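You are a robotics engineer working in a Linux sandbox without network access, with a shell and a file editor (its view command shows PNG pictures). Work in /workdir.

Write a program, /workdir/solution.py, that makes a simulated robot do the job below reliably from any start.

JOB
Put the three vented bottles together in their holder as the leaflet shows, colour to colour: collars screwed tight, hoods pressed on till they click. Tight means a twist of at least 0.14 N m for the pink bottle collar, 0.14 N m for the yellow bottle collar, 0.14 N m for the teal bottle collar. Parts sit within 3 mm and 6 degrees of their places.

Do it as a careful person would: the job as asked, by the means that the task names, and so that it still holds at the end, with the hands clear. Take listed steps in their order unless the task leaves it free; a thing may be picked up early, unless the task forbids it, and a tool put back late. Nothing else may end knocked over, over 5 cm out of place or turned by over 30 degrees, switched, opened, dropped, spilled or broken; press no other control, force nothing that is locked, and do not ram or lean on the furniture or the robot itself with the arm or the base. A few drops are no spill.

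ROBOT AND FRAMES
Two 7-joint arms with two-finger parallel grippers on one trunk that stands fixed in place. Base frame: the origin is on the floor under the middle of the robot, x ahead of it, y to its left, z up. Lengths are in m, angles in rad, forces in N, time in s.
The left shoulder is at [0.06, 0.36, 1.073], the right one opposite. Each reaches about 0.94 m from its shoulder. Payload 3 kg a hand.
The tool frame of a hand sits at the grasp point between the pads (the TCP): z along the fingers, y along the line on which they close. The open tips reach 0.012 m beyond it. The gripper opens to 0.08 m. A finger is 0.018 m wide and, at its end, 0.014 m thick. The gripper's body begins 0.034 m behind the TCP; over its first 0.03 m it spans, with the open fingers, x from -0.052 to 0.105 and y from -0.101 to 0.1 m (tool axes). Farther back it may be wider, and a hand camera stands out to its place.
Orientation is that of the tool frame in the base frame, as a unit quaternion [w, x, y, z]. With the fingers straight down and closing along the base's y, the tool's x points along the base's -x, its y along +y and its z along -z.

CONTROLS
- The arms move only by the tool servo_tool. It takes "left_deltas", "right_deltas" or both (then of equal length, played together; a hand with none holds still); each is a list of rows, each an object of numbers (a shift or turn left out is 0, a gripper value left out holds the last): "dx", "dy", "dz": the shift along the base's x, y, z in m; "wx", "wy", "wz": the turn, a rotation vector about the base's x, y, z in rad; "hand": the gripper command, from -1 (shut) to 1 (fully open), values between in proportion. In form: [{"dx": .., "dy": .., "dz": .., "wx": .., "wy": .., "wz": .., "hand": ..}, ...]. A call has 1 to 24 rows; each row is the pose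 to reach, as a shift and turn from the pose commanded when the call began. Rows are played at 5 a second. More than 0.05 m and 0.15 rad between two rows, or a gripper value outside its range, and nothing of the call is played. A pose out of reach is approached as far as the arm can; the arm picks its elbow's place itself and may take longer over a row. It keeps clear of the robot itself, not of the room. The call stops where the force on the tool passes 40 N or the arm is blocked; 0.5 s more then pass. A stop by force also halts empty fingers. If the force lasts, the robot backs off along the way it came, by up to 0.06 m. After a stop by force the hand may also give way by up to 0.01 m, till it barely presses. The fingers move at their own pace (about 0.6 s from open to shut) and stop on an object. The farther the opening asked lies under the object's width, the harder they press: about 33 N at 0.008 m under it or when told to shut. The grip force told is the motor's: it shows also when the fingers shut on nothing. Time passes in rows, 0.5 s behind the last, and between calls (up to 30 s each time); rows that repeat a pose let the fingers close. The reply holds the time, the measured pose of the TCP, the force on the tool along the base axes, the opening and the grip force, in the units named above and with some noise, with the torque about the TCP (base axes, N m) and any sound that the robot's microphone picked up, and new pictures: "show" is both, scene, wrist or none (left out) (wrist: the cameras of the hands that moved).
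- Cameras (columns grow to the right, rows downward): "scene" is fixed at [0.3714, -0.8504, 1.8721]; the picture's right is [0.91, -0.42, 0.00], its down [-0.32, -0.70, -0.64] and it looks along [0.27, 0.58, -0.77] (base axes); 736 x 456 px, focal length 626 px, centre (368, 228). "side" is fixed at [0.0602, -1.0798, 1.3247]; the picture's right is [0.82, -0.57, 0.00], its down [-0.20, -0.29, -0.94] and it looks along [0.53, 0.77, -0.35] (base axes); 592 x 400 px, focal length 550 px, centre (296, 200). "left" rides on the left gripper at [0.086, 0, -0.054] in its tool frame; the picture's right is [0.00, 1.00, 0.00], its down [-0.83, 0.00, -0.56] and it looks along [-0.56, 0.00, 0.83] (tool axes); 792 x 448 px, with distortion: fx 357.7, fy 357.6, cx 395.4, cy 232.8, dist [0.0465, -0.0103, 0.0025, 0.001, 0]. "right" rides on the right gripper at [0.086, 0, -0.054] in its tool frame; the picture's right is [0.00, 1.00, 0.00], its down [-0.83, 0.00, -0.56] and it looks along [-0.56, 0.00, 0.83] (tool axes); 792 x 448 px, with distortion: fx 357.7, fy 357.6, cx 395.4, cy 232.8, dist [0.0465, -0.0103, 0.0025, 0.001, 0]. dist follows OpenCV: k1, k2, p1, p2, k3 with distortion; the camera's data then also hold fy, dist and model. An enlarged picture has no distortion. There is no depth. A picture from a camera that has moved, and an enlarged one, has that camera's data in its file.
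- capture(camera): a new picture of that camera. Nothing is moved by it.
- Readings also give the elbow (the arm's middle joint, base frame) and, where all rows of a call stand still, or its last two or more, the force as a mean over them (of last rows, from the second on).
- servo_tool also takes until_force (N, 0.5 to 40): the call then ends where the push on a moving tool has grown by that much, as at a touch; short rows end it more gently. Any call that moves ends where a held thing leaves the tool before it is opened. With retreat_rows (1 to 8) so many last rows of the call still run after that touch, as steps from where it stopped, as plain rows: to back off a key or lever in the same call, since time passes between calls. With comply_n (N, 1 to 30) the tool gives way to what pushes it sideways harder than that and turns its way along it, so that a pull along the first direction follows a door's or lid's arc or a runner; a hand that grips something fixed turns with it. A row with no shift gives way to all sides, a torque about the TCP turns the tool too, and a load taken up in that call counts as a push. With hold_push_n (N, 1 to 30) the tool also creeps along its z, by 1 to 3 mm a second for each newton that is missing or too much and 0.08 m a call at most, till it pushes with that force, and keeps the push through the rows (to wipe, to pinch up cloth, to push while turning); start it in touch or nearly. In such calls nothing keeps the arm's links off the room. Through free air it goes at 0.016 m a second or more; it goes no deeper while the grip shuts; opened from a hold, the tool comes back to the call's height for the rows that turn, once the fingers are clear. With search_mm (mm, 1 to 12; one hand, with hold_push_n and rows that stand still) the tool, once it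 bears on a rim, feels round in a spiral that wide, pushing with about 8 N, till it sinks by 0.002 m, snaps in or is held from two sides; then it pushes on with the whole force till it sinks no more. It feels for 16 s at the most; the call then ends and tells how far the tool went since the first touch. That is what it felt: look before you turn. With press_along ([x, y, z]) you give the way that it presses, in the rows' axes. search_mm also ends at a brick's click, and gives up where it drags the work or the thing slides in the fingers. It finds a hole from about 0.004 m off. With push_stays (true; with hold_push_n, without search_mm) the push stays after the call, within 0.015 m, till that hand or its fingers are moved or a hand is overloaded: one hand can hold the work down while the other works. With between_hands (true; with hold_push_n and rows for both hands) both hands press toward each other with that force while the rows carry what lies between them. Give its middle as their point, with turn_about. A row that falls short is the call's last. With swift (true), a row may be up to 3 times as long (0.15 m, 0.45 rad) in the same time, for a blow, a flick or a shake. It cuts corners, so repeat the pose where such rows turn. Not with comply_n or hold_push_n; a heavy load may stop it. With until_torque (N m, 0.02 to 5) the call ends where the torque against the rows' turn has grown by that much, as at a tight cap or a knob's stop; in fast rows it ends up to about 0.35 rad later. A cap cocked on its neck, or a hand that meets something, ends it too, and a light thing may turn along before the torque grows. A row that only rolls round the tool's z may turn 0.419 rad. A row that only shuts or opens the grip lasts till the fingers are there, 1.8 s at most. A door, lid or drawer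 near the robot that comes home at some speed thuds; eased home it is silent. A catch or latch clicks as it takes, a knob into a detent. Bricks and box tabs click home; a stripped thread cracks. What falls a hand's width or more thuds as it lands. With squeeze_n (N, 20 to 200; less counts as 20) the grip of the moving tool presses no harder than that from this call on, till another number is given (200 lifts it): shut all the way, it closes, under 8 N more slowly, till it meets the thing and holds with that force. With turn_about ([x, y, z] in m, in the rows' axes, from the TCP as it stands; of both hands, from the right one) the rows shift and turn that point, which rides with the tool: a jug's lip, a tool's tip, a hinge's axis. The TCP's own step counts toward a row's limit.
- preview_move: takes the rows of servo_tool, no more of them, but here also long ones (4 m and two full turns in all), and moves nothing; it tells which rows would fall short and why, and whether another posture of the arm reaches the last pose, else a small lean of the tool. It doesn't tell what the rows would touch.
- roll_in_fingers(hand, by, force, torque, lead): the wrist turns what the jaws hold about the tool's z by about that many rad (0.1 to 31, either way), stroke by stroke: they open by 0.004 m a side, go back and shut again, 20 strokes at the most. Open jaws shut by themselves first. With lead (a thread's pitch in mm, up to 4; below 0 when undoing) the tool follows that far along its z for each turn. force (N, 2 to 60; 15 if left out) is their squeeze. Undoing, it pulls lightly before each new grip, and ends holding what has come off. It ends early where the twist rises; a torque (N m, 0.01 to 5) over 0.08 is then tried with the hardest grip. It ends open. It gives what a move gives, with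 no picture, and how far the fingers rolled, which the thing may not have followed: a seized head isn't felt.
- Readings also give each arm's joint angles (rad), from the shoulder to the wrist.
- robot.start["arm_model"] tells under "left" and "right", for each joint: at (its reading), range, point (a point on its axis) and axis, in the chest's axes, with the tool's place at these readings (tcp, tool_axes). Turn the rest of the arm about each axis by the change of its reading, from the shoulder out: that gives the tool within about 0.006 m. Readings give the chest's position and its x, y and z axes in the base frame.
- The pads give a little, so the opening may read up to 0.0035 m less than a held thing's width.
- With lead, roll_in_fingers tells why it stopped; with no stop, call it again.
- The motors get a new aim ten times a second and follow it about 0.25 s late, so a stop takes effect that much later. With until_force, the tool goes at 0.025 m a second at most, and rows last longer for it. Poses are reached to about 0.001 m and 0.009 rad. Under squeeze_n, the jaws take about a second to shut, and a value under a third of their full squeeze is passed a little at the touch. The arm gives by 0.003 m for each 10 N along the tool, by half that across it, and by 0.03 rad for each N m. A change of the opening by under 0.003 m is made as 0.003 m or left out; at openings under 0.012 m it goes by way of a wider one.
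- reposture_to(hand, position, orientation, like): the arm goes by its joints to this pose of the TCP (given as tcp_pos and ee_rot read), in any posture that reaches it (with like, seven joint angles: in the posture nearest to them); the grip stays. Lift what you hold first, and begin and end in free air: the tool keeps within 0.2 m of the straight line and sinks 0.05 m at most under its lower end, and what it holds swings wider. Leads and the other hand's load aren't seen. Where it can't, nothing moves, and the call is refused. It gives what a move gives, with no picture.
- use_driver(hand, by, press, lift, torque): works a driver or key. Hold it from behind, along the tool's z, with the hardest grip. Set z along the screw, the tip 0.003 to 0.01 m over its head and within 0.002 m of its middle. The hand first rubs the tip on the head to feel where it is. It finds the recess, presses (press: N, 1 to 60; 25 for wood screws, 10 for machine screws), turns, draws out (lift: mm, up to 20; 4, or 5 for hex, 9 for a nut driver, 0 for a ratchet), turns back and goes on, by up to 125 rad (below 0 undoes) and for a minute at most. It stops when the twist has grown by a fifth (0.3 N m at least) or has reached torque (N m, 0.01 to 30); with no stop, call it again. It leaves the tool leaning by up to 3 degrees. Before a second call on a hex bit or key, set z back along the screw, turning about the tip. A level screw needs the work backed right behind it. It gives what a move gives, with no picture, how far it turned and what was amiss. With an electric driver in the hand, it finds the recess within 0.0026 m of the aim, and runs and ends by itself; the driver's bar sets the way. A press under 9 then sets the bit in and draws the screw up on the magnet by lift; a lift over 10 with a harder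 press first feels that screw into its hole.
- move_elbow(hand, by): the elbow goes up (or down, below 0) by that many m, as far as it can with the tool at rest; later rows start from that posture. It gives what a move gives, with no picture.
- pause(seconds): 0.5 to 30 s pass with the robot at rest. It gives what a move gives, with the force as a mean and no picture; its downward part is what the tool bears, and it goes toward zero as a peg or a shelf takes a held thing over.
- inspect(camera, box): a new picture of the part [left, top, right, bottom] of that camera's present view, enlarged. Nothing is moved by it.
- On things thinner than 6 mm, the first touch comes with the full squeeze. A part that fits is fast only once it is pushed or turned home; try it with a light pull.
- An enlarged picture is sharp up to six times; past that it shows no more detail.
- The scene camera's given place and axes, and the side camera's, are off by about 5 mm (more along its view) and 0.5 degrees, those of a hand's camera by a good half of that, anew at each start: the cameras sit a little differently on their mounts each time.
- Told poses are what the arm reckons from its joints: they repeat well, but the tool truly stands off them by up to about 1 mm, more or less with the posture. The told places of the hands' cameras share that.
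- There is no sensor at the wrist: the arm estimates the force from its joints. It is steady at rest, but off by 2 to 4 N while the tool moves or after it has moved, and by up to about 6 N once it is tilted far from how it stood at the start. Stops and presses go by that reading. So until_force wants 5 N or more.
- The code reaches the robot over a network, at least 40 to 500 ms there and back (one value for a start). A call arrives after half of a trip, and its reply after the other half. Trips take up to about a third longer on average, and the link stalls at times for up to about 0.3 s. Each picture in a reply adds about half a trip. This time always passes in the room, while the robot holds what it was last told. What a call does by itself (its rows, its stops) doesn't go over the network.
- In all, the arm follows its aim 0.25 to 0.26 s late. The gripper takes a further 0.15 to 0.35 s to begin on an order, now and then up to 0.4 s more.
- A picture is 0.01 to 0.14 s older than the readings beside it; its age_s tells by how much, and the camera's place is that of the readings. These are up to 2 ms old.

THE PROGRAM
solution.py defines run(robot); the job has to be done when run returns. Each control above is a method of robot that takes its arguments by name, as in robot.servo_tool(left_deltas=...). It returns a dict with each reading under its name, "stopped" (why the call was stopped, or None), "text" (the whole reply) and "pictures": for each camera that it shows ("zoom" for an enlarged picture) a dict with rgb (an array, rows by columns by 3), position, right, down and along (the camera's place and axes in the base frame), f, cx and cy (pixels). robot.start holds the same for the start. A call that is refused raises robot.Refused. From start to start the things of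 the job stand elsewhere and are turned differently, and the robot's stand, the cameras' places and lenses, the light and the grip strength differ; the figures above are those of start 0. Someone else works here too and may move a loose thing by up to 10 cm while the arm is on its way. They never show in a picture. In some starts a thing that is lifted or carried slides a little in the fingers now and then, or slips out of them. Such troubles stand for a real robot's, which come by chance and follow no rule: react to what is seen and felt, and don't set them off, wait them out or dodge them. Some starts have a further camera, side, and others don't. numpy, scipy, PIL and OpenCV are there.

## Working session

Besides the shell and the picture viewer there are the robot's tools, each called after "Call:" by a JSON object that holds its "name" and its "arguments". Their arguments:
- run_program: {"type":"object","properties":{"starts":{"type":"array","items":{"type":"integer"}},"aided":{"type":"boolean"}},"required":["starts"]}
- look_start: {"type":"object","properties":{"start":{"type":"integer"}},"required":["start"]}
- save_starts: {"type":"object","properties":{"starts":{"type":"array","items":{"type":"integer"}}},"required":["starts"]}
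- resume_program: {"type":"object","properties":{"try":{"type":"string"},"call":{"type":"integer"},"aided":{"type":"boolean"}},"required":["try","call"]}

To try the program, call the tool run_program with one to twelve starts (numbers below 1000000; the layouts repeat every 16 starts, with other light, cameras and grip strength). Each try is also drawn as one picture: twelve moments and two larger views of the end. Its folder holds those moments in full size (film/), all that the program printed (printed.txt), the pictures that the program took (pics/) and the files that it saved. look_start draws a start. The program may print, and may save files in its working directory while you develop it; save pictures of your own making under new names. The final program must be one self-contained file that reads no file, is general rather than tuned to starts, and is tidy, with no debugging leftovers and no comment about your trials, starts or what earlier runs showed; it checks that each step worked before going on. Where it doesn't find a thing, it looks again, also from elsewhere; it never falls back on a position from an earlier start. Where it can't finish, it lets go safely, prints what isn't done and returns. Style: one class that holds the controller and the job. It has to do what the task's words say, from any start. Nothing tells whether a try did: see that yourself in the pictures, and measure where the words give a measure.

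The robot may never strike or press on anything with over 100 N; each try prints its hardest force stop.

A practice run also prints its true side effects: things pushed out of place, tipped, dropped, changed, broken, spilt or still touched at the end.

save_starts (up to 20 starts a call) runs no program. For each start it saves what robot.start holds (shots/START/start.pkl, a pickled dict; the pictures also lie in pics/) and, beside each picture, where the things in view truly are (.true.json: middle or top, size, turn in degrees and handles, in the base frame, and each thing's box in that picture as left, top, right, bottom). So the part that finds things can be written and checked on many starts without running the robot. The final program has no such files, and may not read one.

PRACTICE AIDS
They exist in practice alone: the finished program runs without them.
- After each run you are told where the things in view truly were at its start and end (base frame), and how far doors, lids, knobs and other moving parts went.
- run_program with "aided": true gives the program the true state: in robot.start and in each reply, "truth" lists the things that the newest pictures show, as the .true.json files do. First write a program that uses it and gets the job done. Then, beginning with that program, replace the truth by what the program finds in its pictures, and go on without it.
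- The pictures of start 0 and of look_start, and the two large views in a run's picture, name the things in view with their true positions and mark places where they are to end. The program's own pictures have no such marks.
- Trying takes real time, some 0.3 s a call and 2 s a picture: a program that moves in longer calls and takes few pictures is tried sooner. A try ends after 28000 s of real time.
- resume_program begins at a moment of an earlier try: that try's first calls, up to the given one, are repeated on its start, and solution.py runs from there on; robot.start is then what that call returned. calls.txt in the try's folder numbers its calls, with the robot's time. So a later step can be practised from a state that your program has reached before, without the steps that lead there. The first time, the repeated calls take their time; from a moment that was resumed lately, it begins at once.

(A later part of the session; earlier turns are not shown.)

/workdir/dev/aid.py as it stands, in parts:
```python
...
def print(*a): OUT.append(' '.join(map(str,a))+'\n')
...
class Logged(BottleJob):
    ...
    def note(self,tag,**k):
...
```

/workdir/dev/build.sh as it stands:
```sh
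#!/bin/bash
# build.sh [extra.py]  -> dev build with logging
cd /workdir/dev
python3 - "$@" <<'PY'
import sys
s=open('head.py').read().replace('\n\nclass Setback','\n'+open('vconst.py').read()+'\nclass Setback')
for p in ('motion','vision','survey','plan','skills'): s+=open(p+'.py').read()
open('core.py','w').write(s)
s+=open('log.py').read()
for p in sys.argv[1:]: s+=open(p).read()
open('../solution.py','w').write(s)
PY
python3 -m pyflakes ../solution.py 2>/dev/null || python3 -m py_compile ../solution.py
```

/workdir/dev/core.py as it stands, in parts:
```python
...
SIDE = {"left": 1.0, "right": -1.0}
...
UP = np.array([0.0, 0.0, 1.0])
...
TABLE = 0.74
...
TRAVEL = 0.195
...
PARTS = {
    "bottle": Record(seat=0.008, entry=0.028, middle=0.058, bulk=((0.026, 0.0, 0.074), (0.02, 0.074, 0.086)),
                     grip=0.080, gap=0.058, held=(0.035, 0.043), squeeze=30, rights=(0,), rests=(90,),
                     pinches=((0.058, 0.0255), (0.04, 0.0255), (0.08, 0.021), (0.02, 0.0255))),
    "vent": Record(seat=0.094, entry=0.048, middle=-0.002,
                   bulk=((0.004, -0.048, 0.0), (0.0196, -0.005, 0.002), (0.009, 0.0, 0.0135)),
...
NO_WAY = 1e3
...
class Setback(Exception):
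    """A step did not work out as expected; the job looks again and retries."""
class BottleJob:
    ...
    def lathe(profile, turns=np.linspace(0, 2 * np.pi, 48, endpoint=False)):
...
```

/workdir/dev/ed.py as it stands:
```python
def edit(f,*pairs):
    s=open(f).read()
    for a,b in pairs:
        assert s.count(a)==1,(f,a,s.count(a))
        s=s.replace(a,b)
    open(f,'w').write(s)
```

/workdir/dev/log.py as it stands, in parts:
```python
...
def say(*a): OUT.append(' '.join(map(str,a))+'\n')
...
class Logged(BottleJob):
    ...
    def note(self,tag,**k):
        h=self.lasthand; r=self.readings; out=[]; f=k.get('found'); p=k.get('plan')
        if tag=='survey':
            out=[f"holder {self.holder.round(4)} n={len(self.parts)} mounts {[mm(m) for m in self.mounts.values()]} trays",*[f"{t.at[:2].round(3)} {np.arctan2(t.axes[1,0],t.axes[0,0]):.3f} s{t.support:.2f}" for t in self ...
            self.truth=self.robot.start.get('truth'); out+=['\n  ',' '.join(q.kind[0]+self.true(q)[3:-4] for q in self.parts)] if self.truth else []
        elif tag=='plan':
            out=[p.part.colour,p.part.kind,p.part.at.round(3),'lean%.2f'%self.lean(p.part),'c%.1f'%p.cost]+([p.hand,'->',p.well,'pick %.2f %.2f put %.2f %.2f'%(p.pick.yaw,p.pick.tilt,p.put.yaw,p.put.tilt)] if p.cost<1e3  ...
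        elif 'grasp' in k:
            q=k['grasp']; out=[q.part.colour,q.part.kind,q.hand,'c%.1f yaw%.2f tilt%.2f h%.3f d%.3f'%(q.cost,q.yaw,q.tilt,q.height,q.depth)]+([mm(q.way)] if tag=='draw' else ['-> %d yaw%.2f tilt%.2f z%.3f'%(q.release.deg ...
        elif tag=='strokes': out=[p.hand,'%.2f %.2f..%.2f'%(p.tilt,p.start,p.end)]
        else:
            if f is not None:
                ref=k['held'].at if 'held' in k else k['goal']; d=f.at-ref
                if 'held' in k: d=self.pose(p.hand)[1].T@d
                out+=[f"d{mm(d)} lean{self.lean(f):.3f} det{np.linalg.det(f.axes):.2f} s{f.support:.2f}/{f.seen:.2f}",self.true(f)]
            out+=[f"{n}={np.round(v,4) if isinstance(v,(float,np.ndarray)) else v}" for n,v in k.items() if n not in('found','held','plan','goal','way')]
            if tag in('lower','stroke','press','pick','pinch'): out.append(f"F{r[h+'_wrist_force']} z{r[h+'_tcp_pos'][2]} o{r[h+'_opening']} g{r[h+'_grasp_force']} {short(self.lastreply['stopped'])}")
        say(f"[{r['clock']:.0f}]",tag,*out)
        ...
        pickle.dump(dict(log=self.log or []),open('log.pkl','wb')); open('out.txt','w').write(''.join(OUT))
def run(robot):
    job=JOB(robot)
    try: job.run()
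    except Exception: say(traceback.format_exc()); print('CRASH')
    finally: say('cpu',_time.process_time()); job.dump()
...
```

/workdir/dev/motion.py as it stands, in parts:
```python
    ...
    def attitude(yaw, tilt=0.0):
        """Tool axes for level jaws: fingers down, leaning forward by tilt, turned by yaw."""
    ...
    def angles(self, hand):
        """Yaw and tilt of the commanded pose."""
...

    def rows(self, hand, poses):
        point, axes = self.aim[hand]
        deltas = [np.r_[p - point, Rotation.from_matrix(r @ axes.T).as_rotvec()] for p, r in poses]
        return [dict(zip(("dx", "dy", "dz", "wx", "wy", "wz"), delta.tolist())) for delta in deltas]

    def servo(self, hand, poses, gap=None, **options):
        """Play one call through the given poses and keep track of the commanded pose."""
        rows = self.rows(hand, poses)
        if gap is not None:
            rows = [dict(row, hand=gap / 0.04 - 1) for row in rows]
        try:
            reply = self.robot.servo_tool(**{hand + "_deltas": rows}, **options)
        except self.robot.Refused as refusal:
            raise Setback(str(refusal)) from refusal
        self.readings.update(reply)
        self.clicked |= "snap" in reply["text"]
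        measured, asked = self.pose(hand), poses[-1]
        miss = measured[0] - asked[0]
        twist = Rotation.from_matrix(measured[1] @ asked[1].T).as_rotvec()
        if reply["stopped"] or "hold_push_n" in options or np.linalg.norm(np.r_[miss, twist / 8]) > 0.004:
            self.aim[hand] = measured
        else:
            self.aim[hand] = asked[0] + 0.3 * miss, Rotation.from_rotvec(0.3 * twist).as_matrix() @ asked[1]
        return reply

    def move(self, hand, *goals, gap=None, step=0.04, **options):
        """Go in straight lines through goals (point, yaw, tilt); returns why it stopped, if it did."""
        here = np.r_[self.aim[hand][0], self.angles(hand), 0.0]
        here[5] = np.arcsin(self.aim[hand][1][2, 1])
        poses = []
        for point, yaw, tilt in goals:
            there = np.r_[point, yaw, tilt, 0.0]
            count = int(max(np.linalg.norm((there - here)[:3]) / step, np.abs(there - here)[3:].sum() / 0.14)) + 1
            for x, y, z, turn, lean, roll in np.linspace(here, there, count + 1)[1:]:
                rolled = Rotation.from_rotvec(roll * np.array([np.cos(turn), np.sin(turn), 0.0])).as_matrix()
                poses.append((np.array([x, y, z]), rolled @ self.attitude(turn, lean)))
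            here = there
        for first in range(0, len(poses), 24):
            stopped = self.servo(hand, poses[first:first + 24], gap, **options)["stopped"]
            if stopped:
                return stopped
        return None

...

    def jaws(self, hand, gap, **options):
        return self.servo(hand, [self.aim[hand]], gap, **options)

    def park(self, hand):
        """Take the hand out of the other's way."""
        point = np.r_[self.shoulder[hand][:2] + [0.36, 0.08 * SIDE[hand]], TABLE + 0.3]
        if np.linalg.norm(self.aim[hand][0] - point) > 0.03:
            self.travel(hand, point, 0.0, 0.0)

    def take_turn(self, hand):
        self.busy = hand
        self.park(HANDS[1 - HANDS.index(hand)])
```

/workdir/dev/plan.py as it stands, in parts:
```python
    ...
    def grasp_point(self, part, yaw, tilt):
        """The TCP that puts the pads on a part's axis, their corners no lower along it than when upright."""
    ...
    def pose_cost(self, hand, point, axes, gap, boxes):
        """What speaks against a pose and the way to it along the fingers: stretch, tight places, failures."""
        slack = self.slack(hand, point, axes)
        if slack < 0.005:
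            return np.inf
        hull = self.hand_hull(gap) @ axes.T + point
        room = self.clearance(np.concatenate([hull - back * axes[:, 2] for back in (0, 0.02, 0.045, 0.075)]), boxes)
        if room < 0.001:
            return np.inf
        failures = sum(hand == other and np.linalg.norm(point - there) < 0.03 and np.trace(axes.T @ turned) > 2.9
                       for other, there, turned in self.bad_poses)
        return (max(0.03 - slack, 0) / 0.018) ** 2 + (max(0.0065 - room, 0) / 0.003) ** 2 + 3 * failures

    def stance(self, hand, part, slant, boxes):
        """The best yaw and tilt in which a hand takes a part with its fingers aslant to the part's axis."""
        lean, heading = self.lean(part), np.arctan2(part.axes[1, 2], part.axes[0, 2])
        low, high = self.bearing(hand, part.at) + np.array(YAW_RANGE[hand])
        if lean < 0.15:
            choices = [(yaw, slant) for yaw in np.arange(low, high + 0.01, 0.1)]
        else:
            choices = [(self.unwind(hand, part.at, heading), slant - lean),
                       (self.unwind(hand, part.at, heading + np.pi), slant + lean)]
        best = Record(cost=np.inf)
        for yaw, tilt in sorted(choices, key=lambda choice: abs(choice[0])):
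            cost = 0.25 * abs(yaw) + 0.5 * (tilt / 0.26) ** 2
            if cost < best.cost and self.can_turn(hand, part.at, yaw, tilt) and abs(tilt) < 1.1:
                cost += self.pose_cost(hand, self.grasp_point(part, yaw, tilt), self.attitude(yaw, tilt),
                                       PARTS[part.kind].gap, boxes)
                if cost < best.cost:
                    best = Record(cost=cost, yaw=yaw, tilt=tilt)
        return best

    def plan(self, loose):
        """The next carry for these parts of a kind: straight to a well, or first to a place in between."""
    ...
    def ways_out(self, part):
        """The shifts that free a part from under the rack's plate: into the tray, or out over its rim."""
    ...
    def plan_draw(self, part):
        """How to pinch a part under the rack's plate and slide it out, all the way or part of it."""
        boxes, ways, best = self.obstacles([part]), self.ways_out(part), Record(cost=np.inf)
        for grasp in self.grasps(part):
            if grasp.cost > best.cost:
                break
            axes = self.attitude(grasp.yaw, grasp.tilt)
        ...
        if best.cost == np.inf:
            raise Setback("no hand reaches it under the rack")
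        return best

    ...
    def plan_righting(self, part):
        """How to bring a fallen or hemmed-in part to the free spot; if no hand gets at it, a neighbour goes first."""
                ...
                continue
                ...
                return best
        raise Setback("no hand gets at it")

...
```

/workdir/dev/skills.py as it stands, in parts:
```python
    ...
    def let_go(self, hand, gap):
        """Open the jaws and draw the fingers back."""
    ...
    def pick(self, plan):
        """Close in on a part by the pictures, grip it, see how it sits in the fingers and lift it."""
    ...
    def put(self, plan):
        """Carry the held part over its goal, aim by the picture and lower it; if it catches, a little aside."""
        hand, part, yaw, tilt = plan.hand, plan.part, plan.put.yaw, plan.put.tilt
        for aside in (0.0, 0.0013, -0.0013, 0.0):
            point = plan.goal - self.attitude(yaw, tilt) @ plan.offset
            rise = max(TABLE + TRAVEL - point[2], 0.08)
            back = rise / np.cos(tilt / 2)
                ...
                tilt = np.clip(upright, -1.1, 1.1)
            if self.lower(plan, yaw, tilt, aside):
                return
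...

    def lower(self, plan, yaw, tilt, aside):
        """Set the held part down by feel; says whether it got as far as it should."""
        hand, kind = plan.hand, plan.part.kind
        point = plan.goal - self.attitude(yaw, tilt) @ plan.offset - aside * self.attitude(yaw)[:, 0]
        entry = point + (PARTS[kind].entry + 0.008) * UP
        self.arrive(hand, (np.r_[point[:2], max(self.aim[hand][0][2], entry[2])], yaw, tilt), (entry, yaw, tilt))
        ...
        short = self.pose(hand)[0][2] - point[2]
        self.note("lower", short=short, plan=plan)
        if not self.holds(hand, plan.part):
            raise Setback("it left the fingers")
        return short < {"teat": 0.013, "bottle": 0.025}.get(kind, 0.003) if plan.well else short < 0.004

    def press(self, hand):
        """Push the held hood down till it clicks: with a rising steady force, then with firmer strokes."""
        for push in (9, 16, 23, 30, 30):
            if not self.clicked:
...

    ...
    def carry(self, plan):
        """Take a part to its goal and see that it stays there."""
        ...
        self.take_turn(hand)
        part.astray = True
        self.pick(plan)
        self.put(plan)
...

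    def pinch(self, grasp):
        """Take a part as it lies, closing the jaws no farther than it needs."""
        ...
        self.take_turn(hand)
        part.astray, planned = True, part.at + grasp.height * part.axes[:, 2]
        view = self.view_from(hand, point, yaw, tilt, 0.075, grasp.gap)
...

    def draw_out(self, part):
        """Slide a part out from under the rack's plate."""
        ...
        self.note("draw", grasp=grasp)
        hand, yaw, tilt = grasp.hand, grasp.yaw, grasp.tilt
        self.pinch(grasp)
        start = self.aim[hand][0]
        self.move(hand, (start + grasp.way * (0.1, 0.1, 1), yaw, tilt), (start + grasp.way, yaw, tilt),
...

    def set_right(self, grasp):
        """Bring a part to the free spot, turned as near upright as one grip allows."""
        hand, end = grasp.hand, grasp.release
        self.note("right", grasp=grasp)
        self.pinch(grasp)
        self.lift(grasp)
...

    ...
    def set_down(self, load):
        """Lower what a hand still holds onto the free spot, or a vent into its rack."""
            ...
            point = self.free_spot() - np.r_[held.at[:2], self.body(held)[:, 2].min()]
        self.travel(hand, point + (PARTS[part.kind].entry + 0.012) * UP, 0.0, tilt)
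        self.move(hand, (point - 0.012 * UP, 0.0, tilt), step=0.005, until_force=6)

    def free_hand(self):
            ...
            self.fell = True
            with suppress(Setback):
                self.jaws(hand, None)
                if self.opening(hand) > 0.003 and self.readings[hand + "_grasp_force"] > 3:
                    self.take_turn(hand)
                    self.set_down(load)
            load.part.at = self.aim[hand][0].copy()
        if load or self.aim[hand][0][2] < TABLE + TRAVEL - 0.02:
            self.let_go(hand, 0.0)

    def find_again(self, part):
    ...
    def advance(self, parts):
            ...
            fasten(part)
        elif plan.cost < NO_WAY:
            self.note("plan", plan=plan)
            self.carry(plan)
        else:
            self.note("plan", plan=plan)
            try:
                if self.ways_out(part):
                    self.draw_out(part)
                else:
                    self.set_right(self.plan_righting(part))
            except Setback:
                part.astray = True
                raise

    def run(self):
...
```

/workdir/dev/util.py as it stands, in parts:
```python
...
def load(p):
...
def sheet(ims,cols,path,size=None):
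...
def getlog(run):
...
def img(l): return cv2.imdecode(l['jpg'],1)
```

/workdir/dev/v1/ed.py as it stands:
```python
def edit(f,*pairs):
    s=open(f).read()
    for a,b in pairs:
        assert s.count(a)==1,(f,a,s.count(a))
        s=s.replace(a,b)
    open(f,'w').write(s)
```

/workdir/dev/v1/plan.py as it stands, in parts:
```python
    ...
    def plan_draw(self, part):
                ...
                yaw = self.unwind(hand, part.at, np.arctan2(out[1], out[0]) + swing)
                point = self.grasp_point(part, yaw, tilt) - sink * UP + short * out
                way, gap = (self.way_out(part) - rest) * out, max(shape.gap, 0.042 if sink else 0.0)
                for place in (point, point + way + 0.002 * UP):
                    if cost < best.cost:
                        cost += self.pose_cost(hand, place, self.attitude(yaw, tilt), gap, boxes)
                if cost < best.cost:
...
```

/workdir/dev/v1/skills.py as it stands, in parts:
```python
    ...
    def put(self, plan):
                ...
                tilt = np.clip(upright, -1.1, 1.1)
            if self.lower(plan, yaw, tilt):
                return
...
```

```bash
cd /workdir/dev; ls ../runs | tail -6; diff old/skills_026.py skills.py | head -40; cat x_prev.py; cat ../runs/024_start0/printed.txt
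```

```text
026_start100
026_start102
027_start25
028_start25
029_start22
030_start26
58c58
<         """See whether and how the part still sits in the fingers."""
---
>         """See whether the part is still in the fingers, and how far it has sunk or swung between the pads."""
62,71c62,70
<         slides = np.zeros((6, 7))
<         slides[:3, :3] = (axes * (0.002, 0.0005, 0.002)).T
<         slides[3, :6] = 0.04 * np.r_[np.cross(axes[:, 1], held.at - point), axes[:, 1]]
<         slides[4, :6] = 0.005 * np.r_[np.cross(axes[:, 0], held.at - point), axes[:, 0]]
<         slides[5, 6] = 0.05 if held.kind == "teat" else 0.004
<         found = self.fit([view], held, slides[[1, 2, 5]], 10)
<         if found.support < 0.4 or np.linalg.norm(found.at - held.at) > 0.0022:
<             far = self.fit([view], held, slides * np.c_[[4, 1, 4, 5, 4, 1]], 40)
<             slid = max(self.fit([view], held, slides, 12), self.fit([view], far, slides, 8), key=lambda fit: fit.support)
<             found = slid if slid.support > found.support + 0.08 else found
---
>         slides, pads = np.zeros((5, 7)), point + 0.006 * axes[:, 2]
>         slides[:2, :3] = 0.0005 * axes[:, 1], 0.002 * UP
>         slides[2, 6] = 0.05 if held.kind == "teat" else 0.004
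>         slides[3, :6] = 0.04 * np.r_[np.cross(axes[:, 1], held.at - pads), axes[:, 1]]
>         slides[4, :6] = 0.005 * np.r_[np.cross(axes[:, 0], held.at - pads), axes[:, 0]]
>         far = self.fit([view], held, slides * np.c_[[1, 4, 1, 5, 4]], 40)
>         sunk = self.fit([view], held, slides[:3], 10)
>         swung = max((self.fit([view], start, slides, 10) for start in (held, far)), key=lambda fit: fit.support)
>         found = swung if swung.support > sunk.support + 0.1 else sunk

class Prev(Logged):
    def run(self):
        import time
        for hand,goals in (('right',[((0.852,-0.341,0.935),2.12,-0.52),((0.852,-0.341,0.76),2.12,-0.52),((0.852,-0.341,0.935),2.12,-0.52),((0.793,0.133,0.95),3.69,-0.52),((0.793,0.133,0.845),3.69,-0.52)]),
                           ('left',[((0.67,0.372,0.935),-1.22,0.35),((0.67,0.372,0.77),-1.22,0.35),((0.67,0.372,0.935),-1.22,0.35),((0.657,0.03,1.0),-2.4,-0.45),((0.657,0.03,1.0),-3.6,-1.24),((0.657,0.03,0.781),-3.6,-1.24)]),
                           ('left',[((0.67,0.372,0.935),0.2,0.1),((0.67,0.372,0.77),0.2,0.1)])):
            r=self.robot.preview_move(**{hand+'_deltas':self.rows(hand,[(np.array(p),self.attitude(y,t)) for p,y,t in goals])})
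            print({k:v for k,v in r.items() if k not in('truth','text') and not k.startswith(('left','right','chest'))}); print(r['text'][:1200])
        print({k:np.round(v,3).tolist() for k,v in self.robot.start['arm_model']['right'].items()})
JOB=Prev
{'stopped': None, 'pictures': {}}
right hand would fall short: row 4, 5 (row 4: the arm is stretched; short by 0.398 m and 3.962 rad; another posture of the arm reaches the last pose)
{'stopped': None, 'pictures': {}}
left hand would fall short: row 6 (row 6: joint 2, 5 at its end (1 is at the shoulder); short by 0.163 m and 0.017 rad; no clear posture reaches the last pose from here; it does with the tool turned by [0.07, -0.035, 0.244] rad about the base axes)
{'stopped': None, 'every row is in reach': '', 'pictures': {}}
every row is in reach
CRASH
```

```bash
cd /workdir/runs; grep -n "fell short" 023_start*/out.txt | head; awk -F'[][]' '$2>=1495 && $2<=1545' 023_start0/out.txt | cut -c1-260; echo; grep -B9 -A3 -m1 "fell short" 023_start1/out.txt | cut -c1-260; python3 - <<'EOF'
import pickle,numpy as np
s=pickle.load(open('/workdir/shots/0/start.pkl','rb')); print({k:np.round(v,2).tolist() for k,v in s['arm_model']['right'].items() if k in('at','range')})
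EOF
```

```text
023_start0/out.txt:224:[1512] SETBACK why=the arm fell short
023_start1/out.txt:31:[248] SETBACK why=the arm fell short
[1504] pick d(0.0 1.3 0.0) lean0.000 det1.00 s1.00/0.42 err(-1.1 -0.8 -0.2) tt0 F[0.2, 3.0, 2.8] z0.7631 o0.0496 g33.0 
[1510] held d(-0.0 -2.1 -0.4) lean0.003 det1.00 s0.71/0.41 err(-0.5 -0.7 0.1) tt0
[1511] again miss=[-0.0241 -0.0898  0.0538] trace=2.9417
[1512] again miss=[-0.0241 -0.0898  0.0537] trace=2.9417
[1512] SETBACK why=the arm fell short
[1515] !! right [0.7631, 0.0384, 0.9506] 0.0616 ['heard: thud, thud'] 
[1517] !! right [0.7289, 0.0295, 1.0108] 0.0616 ['heard: thud'] 

[179] guess d(-28.3 -33.6 26.8) lean1.770 det1.00 s0.14/1.00 err(16.2 26.2 -6.7) tt90 at=[0.6506 0.403  0.7708] like=0.3953
[183] guess d(-13.1 71.1 61.2) lean2.304 det1.00 s0.39/1.00 err(23.5 65.9 7.4) tt90 at=[0.6658 0.5077 0.8052] like=0.6249
[215] guess d(7.8 10.4 0.0) lean0.000 det1.00 s0.74/1.00 err(-0.5 -0.5 0.0) tt0 at=[0.6865 0.4635 0.744 ] like=0.7394
[221] guess d(23.9 -57.6 25.3) lean1.589 det1.00 s0.85/1.00 err(-0.3 -0.6 -0.5) tt90 at=[0.6704 0.372  0.7693] like=1.4468
[221] plan teal bottle [0.67  0.372 0.769] lean1.59 c1000.0
[221] right teal bottle left c4.4 yaw-1.22 tilt0.35 h0.040 d0.004 -> 0 yaw-3.60 tilt-1.24 z0.781
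[236] pinch F[0.6, 0.0, 2.5] z0.7727 o0.0504 g20.5 
[247] again miss=[ 0.0003 -0.0002  0.1517] trace=2.9999
[248] again miss=[ 0.0004 -0.0002  0.1498] trace=2.9999
[248] SETBACK why=the arm fell short
[255] !! left [0.6428, 0.0369, 0.9994] 0.0624 ['heard: thud'] 
[267] guess d(6.1 60.0 22.5) lean1.442 det1.00 s0.90/1.00 err(-1.2 -1.3 2.0) tt83 at=[0.6921 0.005  0.7665] like=1.2893
[267] plan teal bottle [0.692 0.005 0.766] lean1.44 c1000.0
{'at': [0.08, -0.48, 0.08, 2.59, 0.04, 1.03, 0.13], 'range': [[-2.86, 2.86], [-1.73, 1.73], [-2.86, 2.86], [0.1, 3.04], [-2.86, 2.86], [-0.58, 3.12], [-3.65, 2.08]]}
```

```bash
cd /workdir/dev; python3 - <<'EOF'
from ed import edit
s=open('motion.py').read()
a=s.index('    def rows(self'); b=s.index('    def servo(self')
s=s[:a]+'''    def rows(self, hand, poses):
        """Poses as shifts and turns from the commanded pose; a turn may grow past half a circle."""
        (point, axes), rows, last = self.aim[hand], [], np.zeros(3)
        for place, turned in poses:
            turn = Rotation.from_matrix(turned @ axes.T).as_rotvec()
            if np.linalg.norm(turn - last) > np.pi:
                turn *= 1 - 2 * np.pi / np.linalg.norm(turn)
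            rows.append(dict(zip(("dx", "dy", "dz", "wx", "wy", "wz"), np.r_[place - point, turn].tolist())))
            last = turn
        return rows

'''+s[b:]
a=s.index('    def move(self'); b=s.index('    def jaws(self')
s=s[:a]+'''    def way(self, hand, goals, step, swing):
        """Poses at even steps along straight lines through goals (point, yaw, tilt)."""
        point, axes = self.aim[hand]
        here, poses = np.r_[point, self.angles(hand), np.arcsin(axes[2, 1])], []
        for point, yaw, tilt in goals:
            there = np.r_[point, yaw, tilt, 0.0]
            count = int(max(np.linalg.norm((there - here)[:3]) / step, np.abs(there - here)[3:].sum() / swing)) + 1
            for x, y, z, turn, lean, roll in np.linspace(here, there, count + 1)[1:]:
                rolled = Rotation.from_rotvec(roll * np.array([np.cos(turn), np.sin(turn), 0.0])).as_matrix()
                poses.append((np.array([x, y, z]), rolled @ self.attitude(turn, lean)))
            here = there
        return poses

    def is_at(self, hand, point, axes, within):
        there, turned = self.pose(hand)
        return np.linalg.norm(there - point) < within and Rotation.from_matrix(turned.T @ axes).magnitude() < 16 * within

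    def move(self, hand, *goals, gap=None, step=0.04, **options):
        """Go through goals as far as the arm follows; returns why the robot stopped it, if it did."""
        poses = self.way(hand, goals, step, 0.14)
        while poses:
            batch, poses = poses[:22], poses[22:]
            stopped = self.servo(hand, batch, gap, **options)["stopped"]
            if stopped or not self.is_at(hand, *batch[-1], 0.009):
                return stopped
        return None

    def arrive(self, hand, *goals, **options):
        """Move through goals; a last one that is blocked or out of reach is noted as a bad pose."""
        point, wanted = goals[-1][0], self.attitude(*goals[-1][1:])
        for way in (goals, goals[-1:]):
            stopped = self.move(hand, *way, **options)
            if stopped:
                break
            if self.is_at(hand, point, wanted, 0.004):
                return
            self.note("again", miss=self.pose(hand)[0] - point)
        self.bad_poses.append((hand, point, wanted))
        raise Setback(stopped or "the arm fell short")

    def shift(self, hand, by, **options):
        return self.move(hand, (self.aim[hand][0] + by, *self.angles(hand)), **options)

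    @staticmethod
    def route(start, end):
        """The goals that lead from one goal to another: up to the travel height, across and down."""
        (origin, yaw0, tilt0), (point, yaw, tilt), goals = start, end, []
        height = TABLE + TRAVEL + 0.07 * max(abs(tilt) - 0.3, abs(tilt0) - 0.3, 0)
        if np.linalg.norm((point - origin)[:2]) > 0.02 or abs(yaw - yaw0) + abs(tilt - tilt0) > 0.1:
            if origin[2] < height - 0.01:
                goals.append((np.r_[origin[:2], height], yaw0, tilt0))
            if point[2] < height - 0.01:
                goals.append((np.r_[point[:2], height], yaw, tilt))
        return goals + [end]

    def travel(self, hand, point, yaw, tilt, gap=None):
        """Go to a pose over the top of everything; an arm that sticks on the way starts afresh."""
        for afresh in (False, True):
            if afresh:
                self.regroup(hand)
            stopped = self.move(hand, *self.route((self.aim[hand][0], *self.angles(hand)), (point, yaw, tilt)), gap=gap)
            if stopped:
                raise Setback(stopped)
            if self.is_at(hand, point, self.attitude(yaw, tilt), 0.02):
                break

    def check_way(self, hand, *stops):
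        """Ask the robot whether the arm gets from goal to goal; one that it doesn't get to is noted as bad."""
        self.take_turn(hand)
        goals = [(self.aim[hand][0], *self.angles(hand))]
        for point, yaw, tilt in stops:
            goals += self.route(goals[-1], (point, yaw, tilt))
            rows, pose = self.rows(hand, self.way(hand, goals[1:], 0.5, 0.8)), (hand, point, self.attitude(yaw, tilt))
            with suppress(self.robot.Refused):
                if not self.failures(*pose) and "fall short" in self.robot.preview_move(**{hand + "_deltas": rows})["text"]:
                    self.bad_poses += 4 * [pose]
                    raise Setback("it is out of reach that way")

    def failures(self, hand, point, axes):
        return sum(hand == other and np.linalg.norm(point - there) < 0.03 and np.trace(axes.T @ turned) > 2.9
                   for other, there, turned in self.bad_poses)

'''+s[b:]
a=s.index('    def park(self'); b=s.index('    def take_turn(self')
s=s[:a]+'''    def rest_place(self, hand):
        return np.r_[self.shoulder[hand][:2] + [0.36, 0.08 * SIDE[hand]], TABLE + 0.3]

    def regroup(self, hand):
        """Rise, and let the robot bring the arm to its rest place in a posture like its first."""
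        self.note("regroup")
        self.shift(hand, max(TABLE + 0.3 - self.aim[hand][0][2], 0) * UP)
        with suppress(self.robot.Refused):
            self.readings.update(self.robot.reposture_to(hand=hand, position=self.rest_place(hand).tolist(),
                                                         orientation=[0, 0, 1, 0],
                                                         like=self.robot.start[hand + "_joint angles"]))
            self.aim[hand] = self.pose(hand)

    def park(self, hand):
        """Take the hand out of the other's way."""
        if np.linalg.norm(self.aim[hand][0] - self.rest_place(hand)) > 0.03:
            self.travel(hand, self.rest_place(hand), 0.0, 0.0)

'''+s[b:]
open('motion.py','w').write(s)
edit('plan.py',('''        failures = sum(hand == other and np.linalg.norm(point - there) < 0.03 and np.trace(axes.T @ turned) > 2.9
                       for other, there, turned in self.bad_poses)
        return (max(0.03 - slack, 0) / 0.018) ** 2 + (max(0.0065 - room, 0) / 0.003) ** 2 + 3 * failures
''','''        return ((max(0.03 - slack, 0) / 0.018) ** 2 + (max(0.0065 - room, 0) / 0.003) ** 2
                + 3 * self.failures(hand, point, axes))
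'''),
('''                cost += self.pose_cost(hand, self.grasp_point(part, yaw, tilt), self.attitude(yaw, tilt),
                                       PARTS[part.kind].gap, boxes)
                if cost < best.cost:
                    best = Record(cost=cost, yaw=yaw, tilt=tilt)
''','''                point = self.grasp_point(part, yaw, tilt)
                cost += self.pose_cost(hand, point, self.attitude(yaw, tilt), PARTS[part.kind].gap, boxes)
                if cost < best.cost:
                    best = Record(cost=cost, point=point, yaw=yaw, tilt=tilt)
'''))
EOF
python3 - <<'EOF'
import pickle
s=pickle.load(open('/workdir/shots/0/start.pkl','rb')); print([k for k in s]); print(type(s['left_joint angles']))
EOF
for r in 1 2 3; do echo "== $r"; grep -E "DROP|SETBACK|right |draw|doubt" ../runs/023_start$r/out.txt | grep -vE "strokes|plan|!!" | cut -c1-110 | awk '{k=$2$3$4$5$6; if(k==p){n++} else {if(n) print "   x"n+1; n=0; print}; p=k}' | head -24; done
```

```text
['stopped', 'text', 'clock', 'left_tcp_pos', 'left_ee_rot', 'left_wrist_force', 'left_ft_torque', 'left_opening', 'left_grasp_force', 'left_joint angles', 'left_elbow', 'right_tcp_pos', 'right_ee_rot', 'right_wrist_force', 'right_ft_torque', 'right_opening', 'right_grasp_force', 'right_joint angles', 'right_elbow', 'chest position', 'chest axes', 'pictures', 'arm_model']
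<class 'list'>
== 1
[126] DROP teal bottle s-0.48 [0.665 0.354 0.861]
[126] SETBACK why=injected
[131] doubt kind=hood colour=teal
[221] right teal bottle left c4.4 yaw-1.22 tilt0.35 h0.040 d0.004 -> 0 yaw-3.60 tilt-1.24 z0.781
[248] SETBACK why=the arm fell short
[267] draw teal bottle left c1.2 yaw-1.70 tilt0.00 h0.058 d0.004 (-0.0 6.9 12.0)
[302] right teal bottle right c2.6 yaw1.43 tilt0.00 h0.058 d0.007 -> 0 yaw3.38 tilt-1.46 z0.799
[435] DROP None vent s-0.28 [ 0.75  -0.113  0.886]
[435] SETBACK why=injected
[525] DROP None teat s0.37 [ 0.712 -0.076  0.935]
[525] SETBACK why=injected
[590] right None teat right c14.1 yaw2.80 tilt0.17 h0.004 d0.013 -> 40 yaw3.38 tilt-1.20 z0.778
[714] DROP teal collar s0.92 [ 0.788 -0.     0.935]
[714] SETBACK why=injected
[1018] SETBACK why=no hand gets at it
== 2
[104] DROP yellow bottle s0.25 [0.791 0.261 0.935]
[104] SETBACK why=injected
[147] SETBACK why=it is not where it was
[269] DROP None vent s0.90 [0.751 0.139 0.935]
[269] SETBACK why=injected
[525] DROP None teat s0.83 [ 0.746 -0.044  0.935]
[525] SETBACK why=injected
[620] DROP teal collar s0.66 [ 0.741 -0.107  0.935]
[620] SETBACK why=injected
[748] SETBACK why=no hand gets at it
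== 3
[142] DROP pink bottle s0.07 [0.685 0.343 0.935]
[142] SETBACK why=injected
[237] DROP None vent s-0.04 [ 0.765 -0.113  0.928]
[237] SETBACK why=injected
[429] DROP None teat s0.89 [0.726 0.08  0.935]
[429] SETBACK why=injected
[456] right None teat left c7.2 yaw1.44 tilt-0.26 h0.027 d0.004 -> 0 yaw-3.66 tilt-0.89 z0.770
[490] SETBACK why=the jaws missed it
[523] SETBACK why=it is not where it was
[597] SETBACK why=no hand gets at it
[649] SETBACK why=it is not where it was
   x8
[1076] DROP pink collar s0.26 [ 0.718 -0.188  0.935]
[1076] SETBACK why=injected
[1085] doubt kind=teat colour=None
[1304] DROP teal hood s-0.40 [0.597 0.447 0.827]
[1304] SETBACK why=injected
```

```bash
cd /workdir/dev; python3 - <<'EOF'
from ed import edit
edit('skills.py',
('''        """Carry the held part over its goal, aim by the picture and lower it; if it catches, a little aside."""''',
 '''        """Carry the held part over its goal, aim by the picture and lower it; if it catches, aim anew."""'''),
('''        for aside in (0.0, 0.0013, -0.0013, 0.0):
''','''        for _ in range(2):
'''),
('''            if self.lower(plan, yaw, tilt, aside):''','''            if self.lower(plan, yaw, tilt):'''),
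('''    def lower(self, plan, yaw, tilt, aside):''','''    def lower(self, plan, yaw, tilt):'''),
('''        point = plan.goal - self.attitude(yaw, tilt) @ plan.offset - aside * self.attitude(yaw)[:, 0]
        entry =''','''        point = plan.goal - self.attitude(yaw, tilt) @ plan.offset
        entry ='''),
('''        self.note("lower", short=short, plan=plan)
''','''        self.note("lower", short=short, plan=plan)
        if plan.well and kind not in ("bottle", "teat") and 0.003 < short < 0.012:
            for radius in (0.0015, 0.0025):
                if short > 0.0012:
                    self.wiggle(hand, radius)
                    short = self.pose(hand)[0][2] - point[2]
                    self.note("wiggle", short=short, plan=plan)
'''),
('''    def press(self, hand):''','''    def wiggle(self, hand, radius):
        """Circle under a light push, to ease a part off the rim that it has caught on."""
        point, axes = self.aim[hand]
        ring = [(point + step, axes) for step in self.lathe([(radius, 0.0)], np.arange(13) * np.pi / 4)]
        self.servo(hand, ring + 2 * [(point, axes)], hold_push_n=5, press_along=[0, 0, -1])

    def press(self, hand):'''),
('''        self.take_turn(hand)
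        part.astray = True
        self.pick(plan)''','''        self.check_way(hand, plan.pick, plan.put)
        part.astray = True
        self.pick(plan)'''),
('''        self.take_turn(hand)
        part.astray, planned = True,''','''        part.astray, planned = True,'''),
('''        hand, yaw, tilt = grasp.hand, grasp.yaw, grasp.tilt
        self.pinch(grasp)''','''        hand, yaw, tilt = grasp.hand, grasp.yaw, grasp.tilt
        self.check_way(hand, grasp)
        self.pinch(grasp)'''),
('''    def set_right(self, grasp):
        """Bring a part to the free spot, turned as near upright as one grip allows."""
        hand, end = grasp.hand, grasp.release
        self.note("right", grasp=grasp)
''','''    def set_right(self, part):
        """Bring a part, or one in its way, to the free spot, turned as near upright as one grip allows."""
        grasp = self.plan_righting(part)
        hand, end = grasp.hand, grasp.release
        self.note("right", grasp=grasp)
        self.check_way(hand, grasp, end)
'''),
('''        self.travel(hand, point + (PARTS[part.kind].entry + 0.012) * UP, 0.0, tilt)
        self.move(hand, (point - 0.012 * UP, 0.0, tilt), step=0.005, until_force=6)
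''','''        with suppress(Setback):
            self.take_turn(hand)
            self.travel(hand, point + (PARTS[part.kind].entry + 0.012) * UP, 0.0, tilt)
        self.shift(hand, (point[2] - 0.012 - self.aim[hand][0][2]) * UP, step=0.005, until_force=6)
'''),
('''                    self.take_turn(hand)
                    self.set_down(load)''','''                    self.set_down(load)'''),
('''            self.let_go(hand, 0.0)
''','''            with suppress(Setback):
                self.let_go(hand, 0.0)
        self.load = None
'''),
('''        elif plan.cost < NO_WAY:
            self.note("plan", plan=plan)
            self.carry(plan)
        else:
            self.note("plan", plan=plan)
            try:
                if self.ways_out(part):
                    self.draw_out(part)
                else:
                    self.set_right(self.plan_righting(part))
            except Setback:
                part.astray = True
                raise
''','''        elif plan.cost < NO_WAY:
            self.note("plan", plan=plan)
            self.carry(plan)
        elif self.ways_out(part):
            self.note("plan", plan=plan)
            self.draw_out(part)
        else:
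            self.note("plan", plan=plan)
            self.set_right(part)
'''))
edit('plan.py',
('''            raise Setback("no hand reaches it under the rack")''','''            part.astray = True
            raise Setback("no hand reaches it under the rack")'''),
('''        raise Setback("no hand gets at it")''','''        part.astray = True
        raise Setback("no hand gets at it")'''))
edit('motion.py',
('''        """Ask the robot whether the arm gets from goal to goal; one that it doesn't get to is noted as bad."""''',
 '''        """Clear the way and ask the robot whether the arm gets to each planned pose; if not, note it as bad."""'''),
('''        for point, yaw, tilt in stops:
            goals += self.route(goals[-1], (point, yaw, tilt))
            rows, pose = self.rows(hand, self.way(hand, goals[1:], 0.5, 0.8)), (hand, point, self.attitude(yaw, tilt))
            with suppress(self.robot.Refused):
                if not self.failures(*pose) and "fall short" in self.robot.preview_move(**{hand + "_deltas": rows})["text"]:
''','''        for stop in stops:
            goals += self.route(goals[-1], (stop.point, stop.yaw, stop.tilt))
            pose = hand, stop.point, self.attitude(stop.yaw, stop.tilt)
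            rows = {hand + "_deltas": self.rows(hand, self.way(hand, goals[1:], 0.5, 0.8))}
            with suppress(self.robot.Refused):
                if not self.failures(*pose) and "fall short" in self.robot.preview_move(**rows)["text"]:
'''),
('''        return np.linalg.norm(there - point) < within and Rotation.from_matrix(turned.T @ axes).magnitude() < 16 * within
''','''        return max(np.linalg.norm(there - point), Rotation.from_matrix(turned.T @ axes).magnitude() / 16) < within
'''))
edit('log.py',("if tag in('lower',","if tag in('lower','wiggle',"),
('''def run(robot):
''','''class Spy:
    """logs previews that fall short and refusals"""
    def __init__(self,robot): self._r=robot
    def __getattr__(self,n):
        f=getattr(self._r,n)
        if n not in('preview_move','reposture_to','servo_tool'): return f
        def call(**k):
            try: r=f(**k)
            except self._r.Refused as e: say('[0] REFUSED',n,str(e)[:150]); raise
            if n=='preview_move' and 'every row' not in r['text']: say('[0] preview',r['text'][:170])
            return r
        return call
def run(robot):
    robot=Spy(robot)
'''))
EOF
./build.sh; python3 - <<'EOF'
from off import *
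for run,t0,t1 in (('023_start1',714,1020),('023_start2',620,750)):
    for i,l in enumerate(getlog(run)):
        if l['clock']>t1-12 and l['clock']<t1+1 or t0<l['clock']<t0+10: print(run,i,round(l['clock']),l['stack'][-2:],[(t['centre'],t['tilt']) for t in l['truth'] if 'teal bottle collar' in t['name']])
EOF
grep -E "plan teal collar|guess" ../runs/023_start1/out.txt | tail -4 | cut -c1-170;  grep -E "plan teal collar|guess" ../runs/023_start2/out.txt | awk -F'[][]' '$2>620' | head -4 | cut -c1-170
```

```text
023_start1 142 1018 ['screw', 'view_from'] [([0.785, -0.046, 0.768], 135)]
023_start2 118 626 ['search_views', 'view_of'] [([0.745, -0.078, 0.763], 134)]
023_start2 119 630 ['identify', 'view_of'] [([0.745, -0.078, 0.763], 134)]
023_start2 126 748 ['screw', 'view_from'] [([0.745, -0.078, 0.763], 134)]
[1156] plan teal collar [ 0.785 -0.052  0.775] lean2.39 c1000.0
[1171] guess d(-6.4 -5.9 29.7) lean2.396 det1.00 s1.00/0.90 err(0.6 1.4 -2.3) tt135 at=[ 0.7854 -0.0519  0.7737] like=1.268
[1171] plan teal collar [ 0.785 -0.052  0.774] lean2.40 c1000.0
[1185] guess d(-6.6 -6.0 30.0) lean2.389 det1.00 s0.97/0.90 err(0.3 1.5 -1.9) tt135 at=[ 0.7849 -0.0518  0.774 ] like=1.2427
[630] guess d(-0.2 -5.8 26.2) lean2.337 det1.00 s0.84/0.92 err(-0.4 -1.1 -0.3) tt134 at=[ 0.75   -0.0846  0.7702] like=1.101
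[748] plan teal collar [ 0.75  -0.085  0.77 ] lean2.34 c1000.0
[793] guess d(-0.2 -5.1 26.3) lean2.361 det1.00 s0.87/0.92 err(-0.2 -1.3 -0.4) tt134 at=[ 0.7502 -0.0846  0.7703] like=1.0423
[793] plan teal collar [ 0.75  -0.085  0.77 ] lean2.36 c1000.0
```

```bash
cd /workdir/dev; python3 - <<'EOF'
from off import *
ims=[]
for run,idx in (('023_start2',(118,119)),):
    L=getlog(run)
    for i in idx: ims.append(img(L[i]))
L=getlog('023_start1'); c=[i for i,l in enumerate(L) if 1150<l['clock']<1175]; print(c)
for i in c[-2:]: ims.append(img(L[i]))
sheet(ims,2,'/tmp/s.png',(660,373))
EOF
```

```text
[159, 160, 161, 162]
```

View /tmp/s.png

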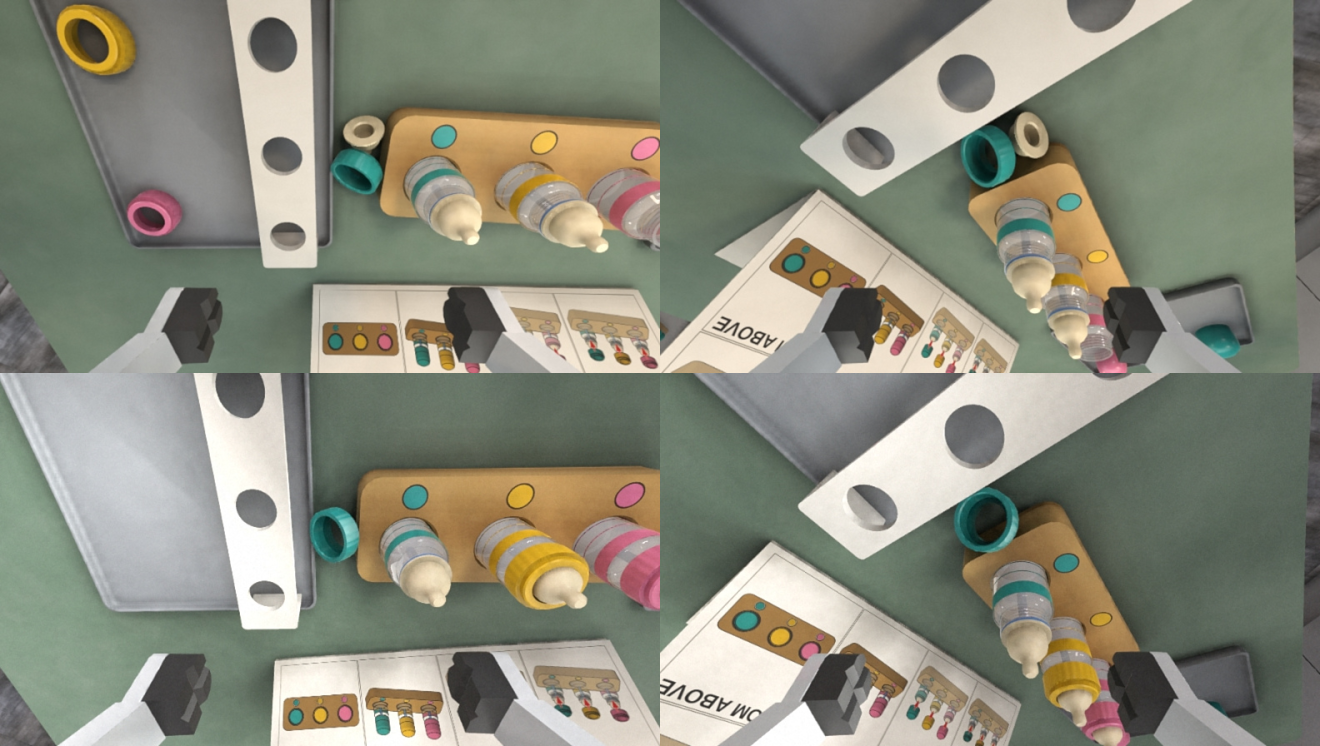

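```bash
cd /workdir/dev; awk -F'[][]' '$2>=429 && $2<=720' ../runs/023_start3/out.txt | grep -v '!!' | cut -c1-165 | head -30; python3 - <<'EOF'
from off import *
L=getlog('023_start3'); c=[i for i,l in enumerate(L) if 470<l['clock']<660 and l['stack'][-2] in('pinch','pick')]; print([(i,round(L[i]['clock']),L[i]['stack'][-2]) for i in c])
sheet([img(L[i]) for i in (c[0],c[1],c[-1],c[-1]-1)],2,'/tmp/s.png',(660,373))
EOF
```

```text
[429] DROP None teat s0.89 [0.726 0.08  0.935]
[429] SETBACK why=injected
[443] seated d(-0.0 -0.0 0.0) lean0.000 det1.00 s0.01/1.00 err(-10.1 49.4 52.0) tt35
[446] seated d(-0.5 -0.3 -0.1) lean0.008 det1.00 s0.07/1.00 err(-10.5 49.6 51.9) tt35
[456] guess d(-26.1 3.7 44.3) lean0.627 det1.00 s0.64/1.00 err(0.8 0.6 1.1) tt35 at=[0.731  0.0749 0.7883] like=0.6449
[456] plan None teat [0.731 0.075 0.788] lean0.63 c1000.0
[456] right None teat left c7.2 yaw1.44 tilt-0.26 h0.027 d0.004 -> 0 yaw-3.66 tilt-0.89 z0.770
[490] SETBACK why=the jaws missed it
[498] seated d(-0.1 -0.3 -0.0) lean0.002 det1.00 s0.01/1.00 err(-13.0 41.9 60.0) tt0
[501] seated d(-0.3 -0.3 -0.1) lean0.012 det1.00 s0.04/1.00 err(-12.9 42.4 59.9) tt0
[510] guess d(-19.8 -0.9 40.6) lean0.117 det1.00 s0.50/1.00 err(-2.8 3.3 8.5) tt0 at=[0.7339 0.0734 0.7846] like=0.5036
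[516] guess d(-16.5 -1.2 34.2) lean0.036 det1.00 s0.68/1.00 err(0.8 1.6 2.2) tt0 at=[0.7371 0.0731 0.7782] like=0.6786
[516] plan None teat [0.737 0.073 0.778] lean0.04 c2.5 left -> yellow pick -1.50 0.00 put 0.05 0.00
[523] SETBACK why=it is not where it was
[532] seated d(0.0 0.0 0.0) lean0.000 det1.00 s0.00/1.00 err(-12.8 42.3 60.0) tt0
[534] seated d(-0.3 -0.5 -0.1) lean0.019 det1.00 s0.07/1.00 err(-13.0 42.3 59.9) tt0
[547] guess d(-23.8 -0.4 49.7) lean2.171 det1.00 s0.56/1.00 err(6.7 0.7 -8.9) tt0 at=[0.7288 0.0738 0.7937] like=0.562
[553] guess d(-16.6 -1.6 36.8) lean0.496 det1.00 s0.49/1.00 err(-4.5 -6.1 2.7) tt0 at=[0.7359 0.0727 0.7808] like=0.4891
[559] guess d(-45.6 -1.2 90.9) lean0.061 det1.00 s0.28/1.00 err(-15.1 49.5 -1.1) tt0 at=[0.707  0.073  0.8349] like=0.2793
[565] guess d(-39.5 0.8 76.7) lean1.761 det1.00 s0.29/1.00 err(-7.3 -2.7 24.5) tt0 at=[0.713  0.0751 0.8207] like=0.2929
[575] guess d(-52.2 48.3 85.7) lean1.243 det1.00 s0.28/1.00 err(27.4 -96.1 -17.8) tt0 at=[ 0.7605 -0.0847  0.8297] like=0.2761
[580] guess d(-24.3 23.6 48.4) lean2.090 det1.00 s0.51/0.43 err(80.2 -131.5 -69.1) tt0 at=[ 0.7885 -0.1094  0.7924] like=0.3353
[597] guess d(-16.7 -11.6 30.8) lean3.015 det1.00 s0.64/1.00 err(6.6 1.0 -35.0) tt0 at=[0.7405 0.0727 0.7748] like=0.6354
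[597] plan None teat [0.74  0.073 0.775] lean3.02 c1000.0
[597] SETBACK why=no hand gets at it
[620] seated d(-0.1 -0.1 -0.0) lean0.002 det1.00 s0.00/1.00 err(-13.2 42.2 60.0) tt0
[623] seated d(-0.9 -0.6 -0.2) lean0.020 det1.00 s0.10/1.00 err(-13.5 41.9 59.8) tt0
[634] guess d(-23.2 -0.7 49.4) lean2.148 det1.00 s0.59/1.00 err(7.3 1.1 -8.8) tt0 at=[0.7291 0.0734 0.7934] like=0.5926
[640] guess d(-14.8 -1.3 33.2) lean0.030 det1.00 s0.67/1.00 err(1.6 1.3 1.2) tt0 at=[0.7375 0.0728 0.7772] like=0.6714
[640] plan None teat [0.737 0.073 0.777] lean0.03 c3.3 left -> yellow pick -1.50 0.00 put 0.05 0.00
[(82, 521, 'pick'), (83, 523, 'pick'), (100, 646, 'pick'), (101, 649, 'pick')]
```

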